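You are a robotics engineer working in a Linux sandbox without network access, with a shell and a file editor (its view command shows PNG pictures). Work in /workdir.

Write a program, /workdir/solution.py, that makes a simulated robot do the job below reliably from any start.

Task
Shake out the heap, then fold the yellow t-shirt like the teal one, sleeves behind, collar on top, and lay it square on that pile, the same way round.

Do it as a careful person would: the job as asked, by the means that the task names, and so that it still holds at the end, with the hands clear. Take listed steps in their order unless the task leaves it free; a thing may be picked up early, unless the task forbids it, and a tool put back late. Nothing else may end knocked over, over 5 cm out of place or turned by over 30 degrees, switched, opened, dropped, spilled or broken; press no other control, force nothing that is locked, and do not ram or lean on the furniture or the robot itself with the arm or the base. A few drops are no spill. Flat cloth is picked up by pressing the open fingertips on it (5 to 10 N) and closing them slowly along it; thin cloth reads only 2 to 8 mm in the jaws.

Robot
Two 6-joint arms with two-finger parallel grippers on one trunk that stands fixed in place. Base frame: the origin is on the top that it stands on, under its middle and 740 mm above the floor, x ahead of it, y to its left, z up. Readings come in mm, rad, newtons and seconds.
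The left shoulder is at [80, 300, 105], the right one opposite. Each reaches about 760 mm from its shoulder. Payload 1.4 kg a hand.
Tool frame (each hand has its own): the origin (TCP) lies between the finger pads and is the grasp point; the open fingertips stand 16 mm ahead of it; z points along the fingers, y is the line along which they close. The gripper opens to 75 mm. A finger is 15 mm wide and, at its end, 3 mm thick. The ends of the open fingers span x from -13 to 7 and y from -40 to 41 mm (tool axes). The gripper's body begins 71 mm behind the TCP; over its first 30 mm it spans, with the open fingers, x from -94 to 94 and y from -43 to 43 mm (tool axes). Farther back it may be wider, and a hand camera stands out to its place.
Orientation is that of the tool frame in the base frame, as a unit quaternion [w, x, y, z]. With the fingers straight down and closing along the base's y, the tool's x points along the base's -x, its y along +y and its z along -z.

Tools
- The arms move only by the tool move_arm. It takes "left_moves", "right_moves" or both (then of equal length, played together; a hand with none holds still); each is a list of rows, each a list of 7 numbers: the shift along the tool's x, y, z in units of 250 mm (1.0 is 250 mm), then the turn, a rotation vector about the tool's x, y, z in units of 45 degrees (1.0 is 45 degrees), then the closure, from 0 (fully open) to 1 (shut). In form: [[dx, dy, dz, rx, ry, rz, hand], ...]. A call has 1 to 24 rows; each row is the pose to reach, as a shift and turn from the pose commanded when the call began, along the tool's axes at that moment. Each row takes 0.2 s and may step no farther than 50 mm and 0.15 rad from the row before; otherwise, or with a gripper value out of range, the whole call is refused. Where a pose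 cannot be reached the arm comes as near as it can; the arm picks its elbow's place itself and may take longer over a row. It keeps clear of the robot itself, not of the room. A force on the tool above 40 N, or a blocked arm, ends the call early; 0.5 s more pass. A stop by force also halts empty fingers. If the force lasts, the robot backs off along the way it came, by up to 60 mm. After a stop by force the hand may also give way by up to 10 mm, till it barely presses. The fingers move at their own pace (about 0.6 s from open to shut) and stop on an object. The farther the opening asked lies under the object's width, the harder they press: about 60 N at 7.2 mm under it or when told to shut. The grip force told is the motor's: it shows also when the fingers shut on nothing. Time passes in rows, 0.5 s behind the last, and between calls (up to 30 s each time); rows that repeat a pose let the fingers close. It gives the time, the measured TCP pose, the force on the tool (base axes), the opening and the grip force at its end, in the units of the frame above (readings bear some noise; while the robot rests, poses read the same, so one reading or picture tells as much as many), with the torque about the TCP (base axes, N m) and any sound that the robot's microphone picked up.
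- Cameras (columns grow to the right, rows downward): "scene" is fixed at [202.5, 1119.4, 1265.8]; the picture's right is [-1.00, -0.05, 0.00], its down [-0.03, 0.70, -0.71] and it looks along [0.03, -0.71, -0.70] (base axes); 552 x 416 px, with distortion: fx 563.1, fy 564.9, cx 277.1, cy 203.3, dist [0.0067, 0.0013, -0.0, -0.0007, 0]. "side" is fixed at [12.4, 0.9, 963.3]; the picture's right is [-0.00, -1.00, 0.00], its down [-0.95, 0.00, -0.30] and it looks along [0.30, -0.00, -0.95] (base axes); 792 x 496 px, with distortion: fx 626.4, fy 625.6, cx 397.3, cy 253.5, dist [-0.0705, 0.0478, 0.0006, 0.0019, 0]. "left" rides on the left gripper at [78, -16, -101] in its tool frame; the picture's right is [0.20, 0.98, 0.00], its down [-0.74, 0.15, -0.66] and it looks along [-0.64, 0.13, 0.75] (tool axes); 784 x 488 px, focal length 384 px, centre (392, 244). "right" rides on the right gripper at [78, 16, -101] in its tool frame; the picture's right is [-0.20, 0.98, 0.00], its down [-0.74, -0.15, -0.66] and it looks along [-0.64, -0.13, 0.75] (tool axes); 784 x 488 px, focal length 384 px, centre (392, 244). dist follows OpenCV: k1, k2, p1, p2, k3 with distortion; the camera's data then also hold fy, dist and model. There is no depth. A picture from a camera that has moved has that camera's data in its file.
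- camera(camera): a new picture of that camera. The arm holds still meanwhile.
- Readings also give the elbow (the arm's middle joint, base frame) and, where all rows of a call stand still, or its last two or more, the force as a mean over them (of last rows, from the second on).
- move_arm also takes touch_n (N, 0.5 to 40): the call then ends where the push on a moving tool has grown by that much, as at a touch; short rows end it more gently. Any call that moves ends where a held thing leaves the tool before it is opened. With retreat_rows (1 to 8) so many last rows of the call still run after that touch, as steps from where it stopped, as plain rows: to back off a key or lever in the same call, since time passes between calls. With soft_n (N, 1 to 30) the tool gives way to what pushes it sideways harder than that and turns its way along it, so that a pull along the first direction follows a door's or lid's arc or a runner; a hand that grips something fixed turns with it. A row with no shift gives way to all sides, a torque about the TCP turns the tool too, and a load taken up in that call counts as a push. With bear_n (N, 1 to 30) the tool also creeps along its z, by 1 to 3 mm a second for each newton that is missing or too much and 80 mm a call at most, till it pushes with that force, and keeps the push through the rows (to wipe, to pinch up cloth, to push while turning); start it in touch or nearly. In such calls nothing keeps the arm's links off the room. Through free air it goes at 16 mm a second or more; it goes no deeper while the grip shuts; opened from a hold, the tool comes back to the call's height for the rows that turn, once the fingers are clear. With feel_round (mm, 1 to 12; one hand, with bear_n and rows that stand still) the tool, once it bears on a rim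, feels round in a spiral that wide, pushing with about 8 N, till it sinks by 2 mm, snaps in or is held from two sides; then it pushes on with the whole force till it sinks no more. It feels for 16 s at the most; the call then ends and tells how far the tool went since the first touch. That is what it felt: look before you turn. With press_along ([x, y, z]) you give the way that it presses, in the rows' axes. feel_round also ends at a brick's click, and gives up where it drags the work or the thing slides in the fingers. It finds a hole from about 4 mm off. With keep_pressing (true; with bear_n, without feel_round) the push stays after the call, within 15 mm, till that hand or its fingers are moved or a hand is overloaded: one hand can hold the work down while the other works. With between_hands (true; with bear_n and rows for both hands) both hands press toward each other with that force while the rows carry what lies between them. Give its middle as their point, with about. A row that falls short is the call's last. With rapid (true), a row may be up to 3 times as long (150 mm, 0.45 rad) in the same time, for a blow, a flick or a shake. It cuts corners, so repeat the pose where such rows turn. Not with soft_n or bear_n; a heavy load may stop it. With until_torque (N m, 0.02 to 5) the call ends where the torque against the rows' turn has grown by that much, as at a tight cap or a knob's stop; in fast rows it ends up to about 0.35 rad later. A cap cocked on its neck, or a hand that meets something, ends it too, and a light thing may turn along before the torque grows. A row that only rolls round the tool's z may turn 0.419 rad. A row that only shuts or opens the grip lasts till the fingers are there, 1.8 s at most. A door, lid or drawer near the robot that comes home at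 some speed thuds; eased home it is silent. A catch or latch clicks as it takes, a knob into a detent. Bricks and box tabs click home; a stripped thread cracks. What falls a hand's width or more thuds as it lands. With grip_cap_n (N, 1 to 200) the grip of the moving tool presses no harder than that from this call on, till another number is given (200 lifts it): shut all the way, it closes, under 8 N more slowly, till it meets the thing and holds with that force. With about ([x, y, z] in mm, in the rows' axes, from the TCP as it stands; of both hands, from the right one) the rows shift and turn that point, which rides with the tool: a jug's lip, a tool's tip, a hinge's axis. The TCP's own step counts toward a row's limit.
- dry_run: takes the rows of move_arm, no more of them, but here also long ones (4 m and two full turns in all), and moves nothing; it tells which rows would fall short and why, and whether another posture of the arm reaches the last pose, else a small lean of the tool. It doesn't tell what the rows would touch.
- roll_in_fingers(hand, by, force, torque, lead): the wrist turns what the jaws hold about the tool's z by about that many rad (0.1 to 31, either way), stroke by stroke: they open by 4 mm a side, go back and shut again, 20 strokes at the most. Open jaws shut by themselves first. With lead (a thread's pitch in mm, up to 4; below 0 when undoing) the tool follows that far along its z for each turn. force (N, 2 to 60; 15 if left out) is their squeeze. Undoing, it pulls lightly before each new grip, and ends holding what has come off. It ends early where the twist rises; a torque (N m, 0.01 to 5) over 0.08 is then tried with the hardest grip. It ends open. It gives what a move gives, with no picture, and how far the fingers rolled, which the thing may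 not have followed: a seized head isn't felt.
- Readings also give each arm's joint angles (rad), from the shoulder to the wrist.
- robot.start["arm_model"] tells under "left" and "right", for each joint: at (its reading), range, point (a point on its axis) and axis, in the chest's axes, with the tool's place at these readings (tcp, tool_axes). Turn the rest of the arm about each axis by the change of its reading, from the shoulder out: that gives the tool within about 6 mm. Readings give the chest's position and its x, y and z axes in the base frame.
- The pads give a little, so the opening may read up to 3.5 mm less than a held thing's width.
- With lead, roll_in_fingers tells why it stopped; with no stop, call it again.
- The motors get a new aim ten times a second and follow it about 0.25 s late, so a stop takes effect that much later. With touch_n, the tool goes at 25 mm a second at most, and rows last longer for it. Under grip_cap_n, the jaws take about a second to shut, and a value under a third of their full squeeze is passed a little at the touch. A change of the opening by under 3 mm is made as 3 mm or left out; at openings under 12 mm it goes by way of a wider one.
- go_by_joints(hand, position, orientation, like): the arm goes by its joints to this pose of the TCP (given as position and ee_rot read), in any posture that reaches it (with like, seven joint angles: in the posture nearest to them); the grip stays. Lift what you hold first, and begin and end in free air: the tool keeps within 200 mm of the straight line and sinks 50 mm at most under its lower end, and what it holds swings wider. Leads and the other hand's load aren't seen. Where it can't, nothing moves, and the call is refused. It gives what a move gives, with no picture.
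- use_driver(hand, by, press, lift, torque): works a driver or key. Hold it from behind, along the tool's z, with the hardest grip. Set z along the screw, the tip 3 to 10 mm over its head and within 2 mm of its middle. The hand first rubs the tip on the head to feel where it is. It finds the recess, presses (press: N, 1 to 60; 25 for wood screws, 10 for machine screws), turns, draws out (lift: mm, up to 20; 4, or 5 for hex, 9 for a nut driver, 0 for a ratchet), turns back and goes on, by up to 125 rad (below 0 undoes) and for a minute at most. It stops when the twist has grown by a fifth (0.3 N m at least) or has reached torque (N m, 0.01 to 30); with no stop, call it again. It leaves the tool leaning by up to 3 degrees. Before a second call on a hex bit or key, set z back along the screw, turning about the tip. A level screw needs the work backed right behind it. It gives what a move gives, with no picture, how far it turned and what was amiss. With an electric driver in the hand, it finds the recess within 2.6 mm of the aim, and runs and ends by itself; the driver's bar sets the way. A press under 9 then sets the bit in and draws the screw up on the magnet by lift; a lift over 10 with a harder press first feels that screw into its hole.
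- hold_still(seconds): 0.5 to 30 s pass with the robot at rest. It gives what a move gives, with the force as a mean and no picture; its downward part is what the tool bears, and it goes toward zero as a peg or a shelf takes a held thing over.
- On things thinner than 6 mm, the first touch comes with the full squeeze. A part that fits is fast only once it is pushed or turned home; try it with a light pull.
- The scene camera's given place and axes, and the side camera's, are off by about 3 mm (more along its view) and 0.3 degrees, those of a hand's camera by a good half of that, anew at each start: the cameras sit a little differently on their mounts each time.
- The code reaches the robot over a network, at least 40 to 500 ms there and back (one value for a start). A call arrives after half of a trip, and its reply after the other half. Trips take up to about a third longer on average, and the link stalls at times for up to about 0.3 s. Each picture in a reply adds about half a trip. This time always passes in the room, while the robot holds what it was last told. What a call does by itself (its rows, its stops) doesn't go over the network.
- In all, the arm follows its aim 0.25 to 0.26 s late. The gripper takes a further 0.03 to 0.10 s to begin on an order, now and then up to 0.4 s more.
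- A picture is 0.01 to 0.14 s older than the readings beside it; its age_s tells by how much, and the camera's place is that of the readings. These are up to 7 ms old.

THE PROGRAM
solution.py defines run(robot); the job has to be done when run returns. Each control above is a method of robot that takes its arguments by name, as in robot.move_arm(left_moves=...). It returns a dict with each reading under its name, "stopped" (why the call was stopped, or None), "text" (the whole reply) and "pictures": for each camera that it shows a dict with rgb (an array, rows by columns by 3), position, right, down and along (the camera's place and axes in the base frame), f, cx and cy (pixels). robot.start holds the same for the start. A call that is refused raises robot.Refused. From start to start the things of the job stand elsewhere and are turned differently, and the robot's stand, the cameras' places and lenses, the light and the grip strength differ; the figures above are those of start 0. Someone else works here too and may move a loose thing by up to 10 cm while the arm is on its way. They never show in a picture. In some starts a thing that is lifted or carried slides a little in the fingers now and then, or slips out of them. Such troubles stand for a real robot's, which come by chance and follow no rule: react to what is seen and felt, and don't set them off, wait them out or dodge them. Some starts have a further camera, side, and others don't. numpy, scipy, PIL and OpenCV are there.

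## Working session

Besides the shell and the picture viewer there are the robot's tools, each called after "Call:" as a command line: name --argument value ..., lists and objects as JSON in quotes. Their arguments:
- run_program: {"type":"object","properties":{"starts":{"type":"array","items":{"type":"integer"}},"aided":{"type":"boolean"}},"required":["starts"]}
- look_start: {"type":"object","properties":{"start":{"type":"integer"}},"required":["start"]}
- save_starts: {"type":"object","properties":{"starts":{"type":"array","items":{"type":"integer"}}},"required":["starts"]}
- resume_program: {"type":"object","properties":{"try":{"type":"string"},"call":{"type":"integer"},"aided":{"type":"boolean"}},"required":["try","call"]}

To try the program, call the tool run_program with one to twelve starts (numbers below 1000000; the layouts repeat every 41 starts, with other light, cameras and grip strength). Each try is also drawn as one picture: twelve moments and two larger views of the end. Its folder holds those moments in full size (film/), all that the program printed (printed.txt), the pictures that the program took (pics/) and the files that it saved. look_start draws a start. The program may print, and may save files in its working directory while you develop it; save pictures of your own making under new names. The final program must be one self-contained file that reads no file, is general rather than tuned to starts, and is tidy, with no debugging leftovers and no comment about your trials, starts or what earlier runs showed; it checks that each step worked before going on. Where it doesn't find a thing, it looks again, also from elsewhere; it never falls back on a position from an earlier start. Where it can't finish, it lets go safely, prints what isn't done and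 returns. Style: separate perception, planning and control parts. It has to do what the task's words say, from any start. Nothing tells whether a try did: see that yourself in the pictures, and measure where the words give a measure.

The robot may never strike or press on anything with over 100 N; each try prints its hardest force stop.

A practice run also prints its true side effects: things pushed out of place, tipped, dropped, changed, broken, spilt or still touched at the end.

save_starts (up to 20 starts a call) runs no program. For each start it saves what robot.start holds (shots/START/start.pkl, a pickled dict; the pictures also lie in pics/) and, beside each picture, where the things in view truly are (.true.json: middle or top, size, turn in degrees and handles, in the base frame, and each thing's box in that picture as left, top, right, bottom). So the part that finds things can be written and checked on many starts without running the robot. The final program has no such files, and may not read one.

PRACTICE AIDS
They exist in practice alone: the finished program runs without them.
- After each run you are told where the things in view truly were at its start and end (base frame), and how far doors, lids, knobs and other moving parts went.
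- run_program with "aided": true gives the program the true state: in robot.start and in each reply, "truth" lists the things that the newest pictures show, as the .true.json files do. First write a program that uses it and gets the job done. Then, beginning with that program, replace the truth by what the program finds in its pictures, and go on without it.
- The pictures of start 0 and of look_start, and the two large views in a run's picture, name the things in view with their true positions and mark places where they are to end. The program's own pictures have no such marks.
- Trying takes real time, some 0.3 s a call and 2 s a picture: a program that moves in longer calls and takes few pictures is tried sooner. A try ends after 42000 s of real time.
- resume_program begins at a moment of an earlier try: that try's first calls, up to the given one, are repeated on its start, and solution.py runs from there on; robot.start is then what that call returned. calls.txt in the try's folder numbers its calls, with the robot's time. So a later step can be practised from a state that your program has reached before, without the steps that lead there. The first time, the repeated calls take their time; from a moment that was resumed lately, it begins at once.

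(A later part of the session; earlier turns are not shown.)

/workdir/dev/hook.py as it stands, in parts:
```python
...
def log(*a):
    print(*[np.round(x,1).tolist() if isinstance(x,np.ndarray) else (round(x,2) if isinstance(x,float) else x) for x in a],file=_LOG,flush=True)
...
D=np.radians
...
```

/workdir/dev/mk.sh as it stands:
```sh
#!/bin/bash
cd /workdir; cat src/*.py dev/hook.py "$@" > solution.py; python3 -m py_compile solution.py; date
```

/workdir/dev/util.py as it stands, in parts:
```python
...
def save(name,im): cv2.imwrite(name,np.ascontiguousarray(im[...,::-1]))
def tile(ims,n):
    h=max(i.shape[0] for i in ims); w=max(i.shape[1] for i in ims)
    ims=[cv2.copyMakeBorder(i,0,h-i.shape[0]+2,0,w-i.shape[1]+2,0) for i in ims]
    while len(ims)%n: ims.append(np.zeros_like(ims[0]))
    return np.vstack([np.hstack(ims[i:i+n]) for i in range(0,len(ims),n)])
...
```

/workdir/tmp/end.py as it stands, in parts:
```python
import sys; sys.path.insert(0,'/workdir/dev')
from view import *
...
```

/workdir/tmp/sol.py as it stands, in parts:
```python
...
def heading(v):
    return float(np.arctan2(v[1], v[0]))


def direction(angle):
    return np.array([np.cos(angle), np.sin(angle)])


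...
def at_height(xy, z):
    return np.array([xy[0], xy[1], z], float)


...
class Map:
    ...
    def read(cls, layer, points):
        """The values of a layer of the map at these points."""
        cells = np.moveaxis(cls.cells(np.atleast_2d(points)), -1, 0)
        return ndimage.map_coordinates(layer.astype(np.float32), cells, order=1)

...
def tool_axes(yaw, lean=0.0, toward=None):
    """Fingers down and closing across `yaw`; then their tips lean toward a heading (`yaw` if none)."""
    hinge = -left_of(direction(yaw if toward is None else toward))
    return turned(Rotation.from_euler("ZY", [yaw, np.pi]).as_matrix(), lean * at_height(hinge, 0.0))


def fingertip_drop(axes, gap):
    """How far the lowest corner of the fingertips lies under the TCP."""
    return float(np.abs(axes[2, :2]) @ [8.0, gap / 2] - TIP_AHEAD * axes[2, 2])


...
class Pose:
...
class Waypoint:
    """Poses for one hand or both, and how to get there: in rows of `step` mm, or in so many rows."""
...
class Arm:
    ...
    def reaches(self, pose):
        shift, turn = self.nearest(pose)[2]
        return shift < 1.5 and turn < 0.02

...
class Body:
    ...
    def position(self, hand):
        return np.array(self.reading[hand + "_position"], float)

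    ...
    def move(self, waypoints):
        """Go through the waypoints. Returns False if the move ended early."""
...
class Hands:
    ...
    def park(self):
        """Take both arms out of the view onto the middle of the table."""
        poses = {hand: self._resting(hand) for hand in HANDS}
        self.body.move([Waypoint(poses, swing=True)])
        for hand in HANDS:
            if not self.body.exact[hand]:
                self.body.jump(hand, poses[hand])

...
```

View /workdir/tmp/a.png

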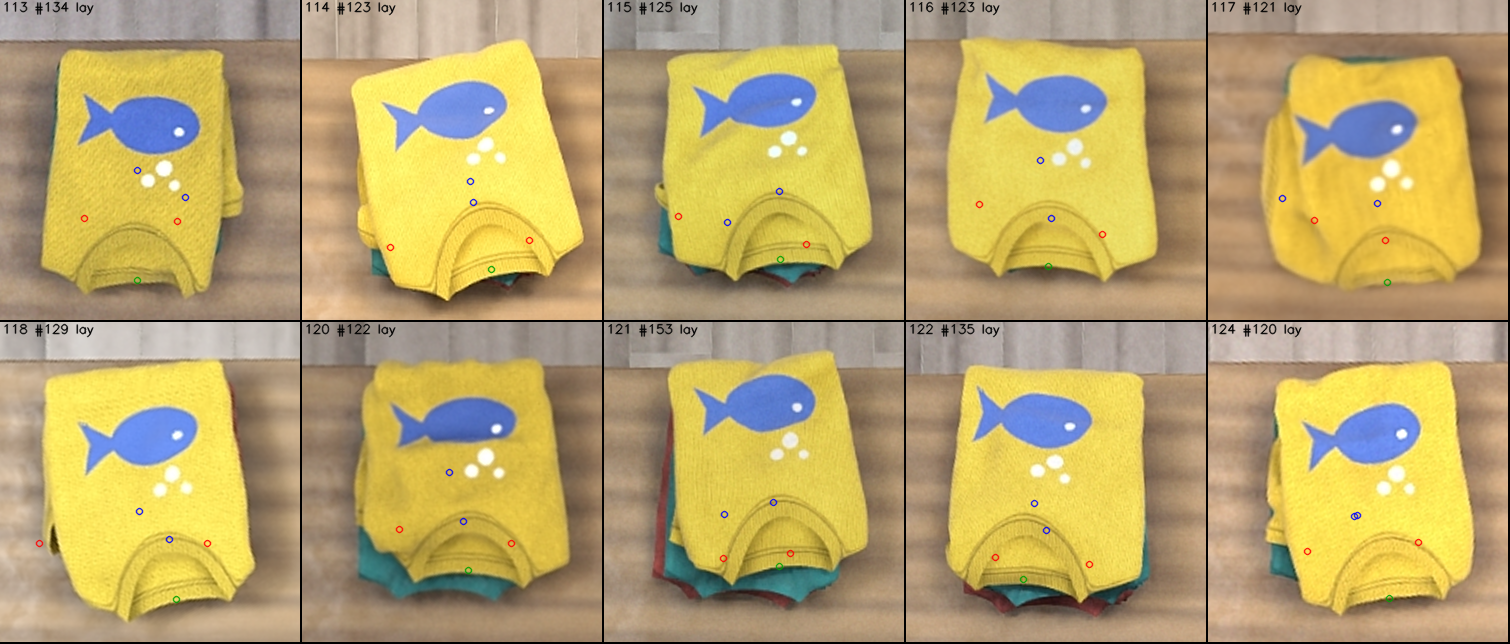

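```bash
cd /workdir && cat > tmp/sh.sh <<'EOF'
#!/bin/bash
for d in runs/$1; do echo "== ${d#runs/}: $(grep -m1 TRUE $d/log.txt | sed "s/[][',()]//g;s/\.0//g")"; grep -E "STROKE|TRUE|FETCHED|BACK|leant|reach|REFUSED|stopp|Error" $d/log.txt | tail -n +2 | sed "s/[][',]//g;s/\.0//g;s/STROKE //;s/goal.*//;s/TRUE//;s/ L 229 W 189 over 0//g" | uniq | cut -c1-150 | tr '\n' ' ' | sed 's/\(draw\|push\|FETCHED\|BACK\)/\n  \1/g'; echo; done
EOF
tmp/sh.sh "053_start11[3568]"; tmp/sh.sh "053_start12[124]"; grep -A12 "STROKE push" runs/053_start116/log.txt | grep move_arm | cut -c1-110 | head -8
```

```text
== 053_start113: TRUE teal 351 460 -1 red 353 459 -4

  draw from (350 459 0) to (400 160 0)     (teal 390 176 -3) 
  push from (390 175 -2) to (372 263 3)   (teal 385 263 -3) (red 389 207 -7) 
  push from (380 259 -3) to (357 374 9)   (teal 390 388 -1) (red 391 324 -12) 
  push from (365 377 3) to (348 459 8)   (teal 402 470 -8) (red 391 393 -23) 
  BACK True mid 348 459 up -172 mid 350 459 up 180  (teal 402 470 -8) (red 391 393 -23) 
== 053_start115: TRUE teal 205 565 3 red 205 560 1

  draw from (206 563 4) to (400 160 0)    
  push from (386 170 -4) to (339 252 8)   (teal 368 256 -2) (red 366 242 -3) 
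  push from (369 236 12) to (353 260 9)   (teal 361 268 0) (red 359 251 -1) 
  push from (363 249 13) to None  
  BACK False mid 363 249 up -167 mid 206 563 up -176  (teal 361 268 0) (red 359 251 -1) 
== 053_start116: TRUE teal 230 536 -17 red 232 532 -20

  draw from (233 537 -17) to (400 160 0)    
  push from (390 170 1) to (341 251 8)   (teal 365 234 5) (red 363 224 3) 
  push from (367 238 0) to (352 261 8)   (teal 363 261 5) (red 361 251 3) 
  push from (368 267 -2) to (290 358 33)   (teal 321 380 27) (red 337 338 14) 
  push from (321 385 20) to (242 446 46)   (teal 260 458 38) (red 319 381 23) 
  push from (257 460 34) to (233 537 1)   (teal 235 550 9) (red 266 422 1) 
  push from (232 550 8) to None  
  BACK True mid 232 550 up -172 mid 233 537 up 163  (teal 235 550 9) (red 266 422 1) 
== 053_start118: TRUE teal 297 417 22 red 300 413 19

  draw from (294 420 23) to (400 160 0)    
  draw from (377 157 10) to (400 160 0)    
  push from (388 161 7) to (343 255 7)   (teal 369 260 3) 
  push from (374 269 5) to (328 341 28)   (teal 345 340 21) (red 367 273 7) 
  push from (347 350 23) to (289 415 31)   (teal 308 429 17) (red 327 365 0) 
  push from (310 438 18) to None  
  BACK True mid 310 438 up -162 mid 294 420 up -157  (teal 308 429 17) (red 327 365 0) 
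== 053_start121: TRUE teal 287 433 10 red 287 424 7

  draw from (290 433 10) to (400 160 0)    
  push from (388 162 -2) to (341 253 7)   (teal 363 253 0) (red 362 240 -2) 
  push from (380 247 9) to None  
  BACK False mid 380 247 up -171 mid 290 433 up -170  (teal 363 253 0) (red 362 240 -2) 
== 053_start122: TRUE teal 229 481 -8 red 231 484 -10

  draw from (230 477 -7) to (400 160 0)    
  push from (384 162 2) to (328 248 9)   (teal 352 240 5) (red 347 232 2) 
  push from (355 248 -1) to (274 335 35)   (teal 306 352 26) (red 307 346 23) 
  push from (303 360 20) to (251 390 45)   (teal 272 403 37) (red 276 398 34) 
  push from (266 410 31) to (224 473 1)   (teal 260 472 -2) (red 261 453 6) 
  push from (264 482 -8) to None  
  BACK True mid 264 482 up 172 mid 230 477 up 173  (teal 260 472 -2) (red 261 453 6) 
== 053_start124: TRUE teal 330 400 -24 red 332 391 -26

  draw from (334 399 -23) to (400 160 0)    
  push from (392 162 0) to (359 260 5)   (teal 382 256 -5) (red 381 237 -5) 
  push from (366 241 4) to (326 311 26)   (teal 354 324 20) (red 361 287 9) 
  push from (343 299 28) to (335 399 -13)   (teal 359 403 -15) (red 351 361 -15) 
  push from (351 387 -4) to (346 401 -13)   (teal 362 436 -16) (red 353 393 -18) 
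  push from (351 419 -6) to None  
  BACK True mid 351 419 up 174 mid 334 399 up 157  (teal 362 436 -16) (red 353 393 -18) 
#124 t=339.0 real 3 move_arm n=14 | r [486, -226, 173] gap 61.0/0 F [-3, 0, -2] 
#125 t=344.7 real 42 move_arm n=24 | r [412, 149, 45] gap 73.0/0 F [4, 3, 5] 
#126 t=346.5 real 21 move_arm n=4 | r [403, 130, 148] gap 73.2/0 F [0, 0, 0] 
#127 t=350.8 real 3 move_arm n=16 | l [194, 542, 231] gap 28.1/0 F [0, 0, 1] | r [384, -464, 203] gap 73.2/0 F
#128 t=356.5 real 5 move_arm n=24 | l [352, 20, 207] gap 28.1/0 F [-2, 1, -2] | r [194, -542, 229] gap 73.2/0 
#129 t=358.2 real 1 move_arm n=4 | l [218, -105, 199] gap 28.1/0 F [-1, 4, -4] | r [194, -542, 229] gap 73.2/0
#131 t=363.4 real 4 move_arm n=18 | l [281, 504, 227] gap 28.1/0 F [1, 1, 1] | r [194, -542, 229] gap 73.2/0 F
#132 t=364.9 real 1 move_arm n=3 | l [193, 544, 231] gap 28.1/0 F [1, -1, 0] | r [193, -542, 230] gap 73.2/0 F
```

```bash
cd /workdir && cat > dev/e33.py <<'EOF'
def _do(job):
    b=job.body; job.hands.park()
    for hand,x,y,f,lean in (('right',430,70,95,32),('right',420,150,100,38),('right',420,150,100,44),('right',380,100,98,24),('left',400,180,105,20),('left',380,200,105,26),('left',330,200,115,32),('left',270,200,110,32),('left',270,200,110,20)):
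        arm=b.arms[hand]; F=direction(D(f)); P=None
        for sign in (-1,1):
            axes=tool_axes(heading(sign*F),D(lean),heading(F))
            at=lambda d,z,rows=0: Waypoint({hand:Pose(at_height(np.array([x,y])+d*F,z+fingertip_drop(axes,75.)),axes)},step=22.,rows=rows)
            if all(arm.reaches(at(d,10).poses[hand]) for d in (-10,0)): P=at; break
        if P is None: log('V',hand,x,y,'none'); continue
        z=lambda: b.position(hand)[2]-fingertip_drop(axes,75.)
        b.move([replace(at(-60,115),swing=True,step=48.),at(-60,22)]); z1=z()-22
        b.move([at(0,22)]); z2=z()-22
        b.move([at(0,-12,5)]); z3=z(); f3=b.reading[hand+'_ft_force'][2]
        b.move([at(0,115,4)])
        log('V',f"{hand[0]} {x} {y} lean {lean} s{sign}: down {z1:.0f} along {z2:.0f} contact {z3:.0f} ({f3:.0f}N) real-cmd {z2-z3:.0f}")
        if hand=='right' and lean==24: job.hands.park()
Job.do=_do
EOF
dev/mk.sh dev/e33.py
```

```text
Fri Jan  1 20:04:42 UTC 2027
```

Call:
run_program --starts '[113,116,118,122]' --aided true

```text
start 113: the program ran to its end; ended at 75 s after 43 calls; force stops 0; side effects: none; picture: runs/054_start113/film.png
truly, at the start (base frame, mm): yellow t-shirt middle [333.0, -221.0, 32.0], its own corners (two of the hem, then the upper outer ends) [[254.0, -225.0, 1.0], [326.0, -216.0, 1.0], [382.0, -319.0, 1.0], [278.0, -144.0, 1.0]], the middle of its top edge [417.0, -243.0, 5.0], 20% lying open; folded teal t-shirt middle [351.0, 460.0, 31.0], turned 89.0 degrees; folded red t-shirt middle [353.0, 459.0, 10.0], turned 86.0 degrees
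truly, at the end (base frame, mm): yellow t-shirt middle [333.0, -221.0, 32.0], its own corners (two of the hem, then the upper outer ends) [[254.0, -225.0, 1.0], [326.0, -216.0, 1.0], [382.0, -319.0, 1.0], [278.0, -144.0, 1.0]], the middle of its top edge [417.0, -243.0, 5.0], 20% lying open; folded teal t-shirt middle [351.0, 460.0, 31.0], turned 89.0 degrees; folded red t-shirt middle [353.0, 459.0, 10.0], turned 86.0 degrees
The yellow t-shirt lies folded on the pile.

start 116: the program ran to its end; ended at 88 s after 43 calls; force stops 0; side effects: none; picture: runs/054_start116/film.png
truly, at the start (base frame, mm): yellow t-shirt middle [327.0, -139.0, 32.0], its own corners (two of the hem, then the upper outer ends) [[406.0, -135.0, 1.0], [334.0, -144.0, 1.0], [278.0, -41.0, 1.0], [382.0, -216.0, 1.0]], the middle of its top edge [243.0, -117.0, 5.0], 21% lying open; folded red t-shirt middle [232.0, 532.0, 10.0], turned 70.0 degrees; folded teal t-shirt middle [230.0, 536.0, 31.0], turned 73.0 degrees
truly, at the end (base frame, mm): yellow t-shirt middle [327.0, -139.0, 32.0], its own corners (two of the hem, then the upper outer ends) [[406.0, -135.0, 1.0], [334.0, -144.0, 1.0], [278.0, -41.0, 1.0], [382.0, -216.0, 1.0]], the middle of its top edge [243.0, -117.0, 5.0], 21% lying open; folded red t-shirt middle [232.0, 532.0, 10.0], turned 70.0 degrees; folded teal t-shirt middle [230.0, 536.0, 31.0], turned 73.0 degrees
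The yellow t-shirt lies folded on the pile.

start 118: the program ran to its end; ended at 79 s after 43 calls; force stops 0; side effects: none; picture: runs/054_start118/film.png
truly, at the start (base frame, mm): yellow t-shirt middle [327.0, -239.0, 32.0], its own corners (two of the hem, then the upper outer ends) [[406.0, -235.0, 1.0], [334.0, -244.0, 1.0], [278.0, -141.0, 1.0], [382.0, -316.0, 1.0]], the middle of its top edge [243.0, -217.0, 5.0], 21% lying open; folded teal t-shirt middle [297.0, 417.0, 31.0], turned 112.0 degrees; folded red t-shirt middle [300.0, 413.0, 10.0], turned 109.0 degrees
truly, at the end (base frame, mm): yellow t-shirt middle [327.0, -239.0, 32.0], its own corners (two of the hem, then the upper outer ends) [[406.0, -235.0, 1.0], [334.0, -244.0, 1.0], [278.0, -141.0, 1.0], [382.0, -316.0, 1.0]], the middle of its top edge [243.0, -217.0, 5.0], 21% lying open; folded teal t-shirt middle [297.0, 417.0, 31.0], turned 112.0 degrees; folded red t-shirt middle [300.0, 413.0, 10.0], turned 109.0 degrees
The yellow t-shirt lies folded on the pile.

start 122: the program ran to its end; ended at 75 s after 43 calls; force stops 0; side effects: none; picture: runs/054_start122/film.png
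truly, at the start (base frame, mm): yellow t-shirt middle [327.0, -139.0, 32.0], its own corners (two of the hem, then the upper outer ends) [[406.0, -135.0, 1.0], [334.0, -144.0, 1.0], [278.0, -41.0, 1.0], [382.0, -216.0, 1.0]], the middle of its top edge [243.0, -117.0, 5.0], 21% lying open; folded teal t-shirt middle [229.0, 481.0, 31.0], turned 82.0 degrees; folded red t-shirt middle [231.0, 484.0, 10.0], turned 80.0 degrees
truly, at the end (base frame, mm): yellow t-shirt middle [327.0, -139.0, 32.0], its own corners (two of the hem, then the upper outer ends) [[406.0, -135.0, 1.0], [334.0, -144.0, 1.0], [278.0, -41.0, 1.0], [382.0, -216.0, 1.0]], the middle of its top edge [243.0, -117.0, 5.0], 21% lying open; folded teal t-shirt middle [229.0, 481.0, 31.0], turned 82.0 degrees; folded red t-shirt middle [231.0, 484.0, 10.0], turned 80.0 degrees
The yellow t-shirt lies folded on the pile.
```

```bash
cd /workdir && for s in runs/054_*; do echo == $s; grep "^V" $s/log.txt; done
```

```text
== runs/054_start113
V r 430 70 lean 32 s1: down 5 along 3 contact -3 (2N) real-cmd 6
V r 420 150 lean 38 s1: down 9 along 6 contact -5 (-0N) real-cmd 11
V r 420 150 lean 44 s1: down 2 along 5 contact -1 (1N) real-cmd 6
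V r 380 100 lean 24 s1: down 1 along 4 contact -3 (-0N) real-cmd 7
V l 400 180 lean 20 s-1: down 4 along -2 contact -1 (5N) real-cmd -1
V l 380 200 lean 26 s-1: down 4 along -3 contact -1 (8N) real-cmd -2
V l 330 200 lean 32 s-1: down 3 along -2 contact -2 (7N) real-cmd -0
V l 270 200 lean 32 s-1: down 2 along -1 contact -1 (8N) real-cmd 0
V l 270 200 lean 20 s-1: down 5 along -1 contact -1 (10N) real-cmd 0
== runs/054_start116
V r 430 70 lean 32 s1: down -1 along 3 contact 11 (9N) real-cmd -8
V r 420 150 lean 38 s1: down 7 along 6 contact 14 (8N) real-cmd -8
V r 420 150 lean 44 s1: down -6 along 5 contact 15 (10N) real-cmd -10
V r 380 100 lean 24 s1: down -4 along 5 contact 11 (8N) real-cmd -6
V l 400 180 lean 20 s-1: down 5 along -3 contact -4 (5N) real-cmd 1
V l 380 200 lean 26 s-1: down 4 along -4 contact -5 (6N) real-cmd 0
V l 330 200 lean 32 s-1: down 1 along -3 contact -5 (4N) real-cmd 2
V l 270 200 lean 32 s-1: down -1 along -1 contact -5 (5N) real-cmd 4
V l 270 200 lean 20 s-1: down 4 along 0 contact -3 (6N) real-cmd 4
== runs/054_start118
V r 430 70 lean 32 s1: down -1 along 4 contact 2 (7N) real-cmd 1
V r 420 150 lean 38 s1: down 9 along 4 contact 3 (6N) real-cmd 1
V r 420 150 lean 44 s1: down -5 along 3 contact 4 (4N) real-cmd -1
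V r 380 100 lean 24 s1: down -3 along 3 contact 3 (8N) real-cmd 1
V l 400 180 lean 20 s-1: down 3 along -6 contact 4 (8N) real-cmd -10
V l 380 200 lean 26 s-1: down 4 along -3 contact 5 (8N) real-cmd -8
V l 330 200 lean 32 s-1: down 4 along -2 contact 8 (10N) real-cmd -10
V l 270 200 lean 32 s-1: down 3 along -3 contact 8 (12N) real-cmd -12
V l 270 200 lean 20 s-1: down 6 along -1 contact 5 (12N) real-cmd -6
== runs/054_start122
V r 430 70 lean 32 s1: down 2 along 4 contact 7 (7N) real-cmd -3
V r 420 150 lean 38 s1: down 8 along 6 contact 8 (5N) real-cmd -3
V r 420 150 lean 44 s1: down -4 along 4 contact 9 (7N) real-cmd -5
V r 380 100 lean 24 s1: down -2 along 3 contact 7 (6N) real-cmd -4
V l 400 180 lean 20 s-1: down 3 along -4 contact -2 (6N) real-cmd -2
V l 380 200 lean 26 s-1: down 5 along -2 contact -2 (8N) real-cmd 1
V l 330 200 lean 32 s-1: down 3 along -1 contact -1 (6N) real-cmd 0
V l 270 200 lean 32 s-1: down 3 along -1 contact -1 (8N) real-cmd -0
V l 270 200 lean 20 s-1: down 6 along -1 contact -1 (8N) real-cmd 0
```

```bash
cd /workdir && python3 - <<'EOF'
import sys,re; sys.path.insert(0,'/workdir/dev')
from util import *
ims=[]
for s in (113,114,116,118,120,121,122,124):
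    for h in ('left','right'):
        f=sorted(glob.glob(f'runs/053_start{s}/pics/*_{h}.png'))[1:]
        L=open(f'runs/053_start{s}/log.txt').read().split('\n')
        cams=[i for i,l in enumerate(L) if f' cam {h} ' in l]; k=[i for i,l in enumerate(L) if l.startswith('PLAN lay')][0]
        f=f[[j for j,i in enumerate(cams) if i>k][0]]
        im=cv2.imread(f)[...,::-1]; H,W=im.shape[:2]
        im=cv2.resize(im[int(H*.2):int(H*.85),int(W*.3):int(W*.7)],(230,230)).copy(); cv2.putText(im,f'{s}{h[0]}',(2,14),0,.5,(255,0,0),1); ims.append(im)
    i=[i for i,l in enumerate(L) if l.startswith('follow') and i>k][0]
    P=[l for l in L[k:i] if 'move_arm' in l]
    print(s,[re.findall(r'[lr] (\[[^]]*\])',l) for l in P[-2:]],[l for l in L[:k] if l.startswith('pile')][-1][9:32])
save('/workdir/tmp/a.png',tile(ims,6))
EOF
```

```text
113 [['[224, 20, 32]', '[213, -123, 36]'], ['[259, 255, 273]', '[255, 104, 275]']] [390.0, 175.0] up 178 L
114 [['[219, 29, 34]', '[226, -128, 36]'], ['[250, 238, 263]', '[264, 72, 265]']] [380.0, 162.0] up -176 
116 [['[230, 24, 33]', '[218, -139, 37]'], ['[262, 252, 263]', '[268, 78, 267]']] [390.0, 170.0] up -179 
118 [['[236, 22, 32]', '[239, -128, 36]'], ['[248, 217, 276]', '[268, 66, 280]']] [388.0, 161.0] up -173 
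120 [['[237, 28, 33]', '[227, -133, 37]'], ['[257, 256, 265]', '[260, 85, 268]']] [386.0, 172.0] up 180 L
121 [['[218, 21, 33]', '[229, -123, 37]'], ['[271, 240, 253]', '[268, 94, 256]']] [388.0, 162.0] up 178 L
122 [['[233, 21, 35]', '[220, -130, 36]'], ['[258, 235, 260]', '[267, 78, 262]']] [384.0, 162.0] up -178 
124 [['[233, 28, 31]', '[233, -129, 36]'], ['[263, 243, 265]', '[267, 78, 267]']] [392.0, 162.0] up -180 
```

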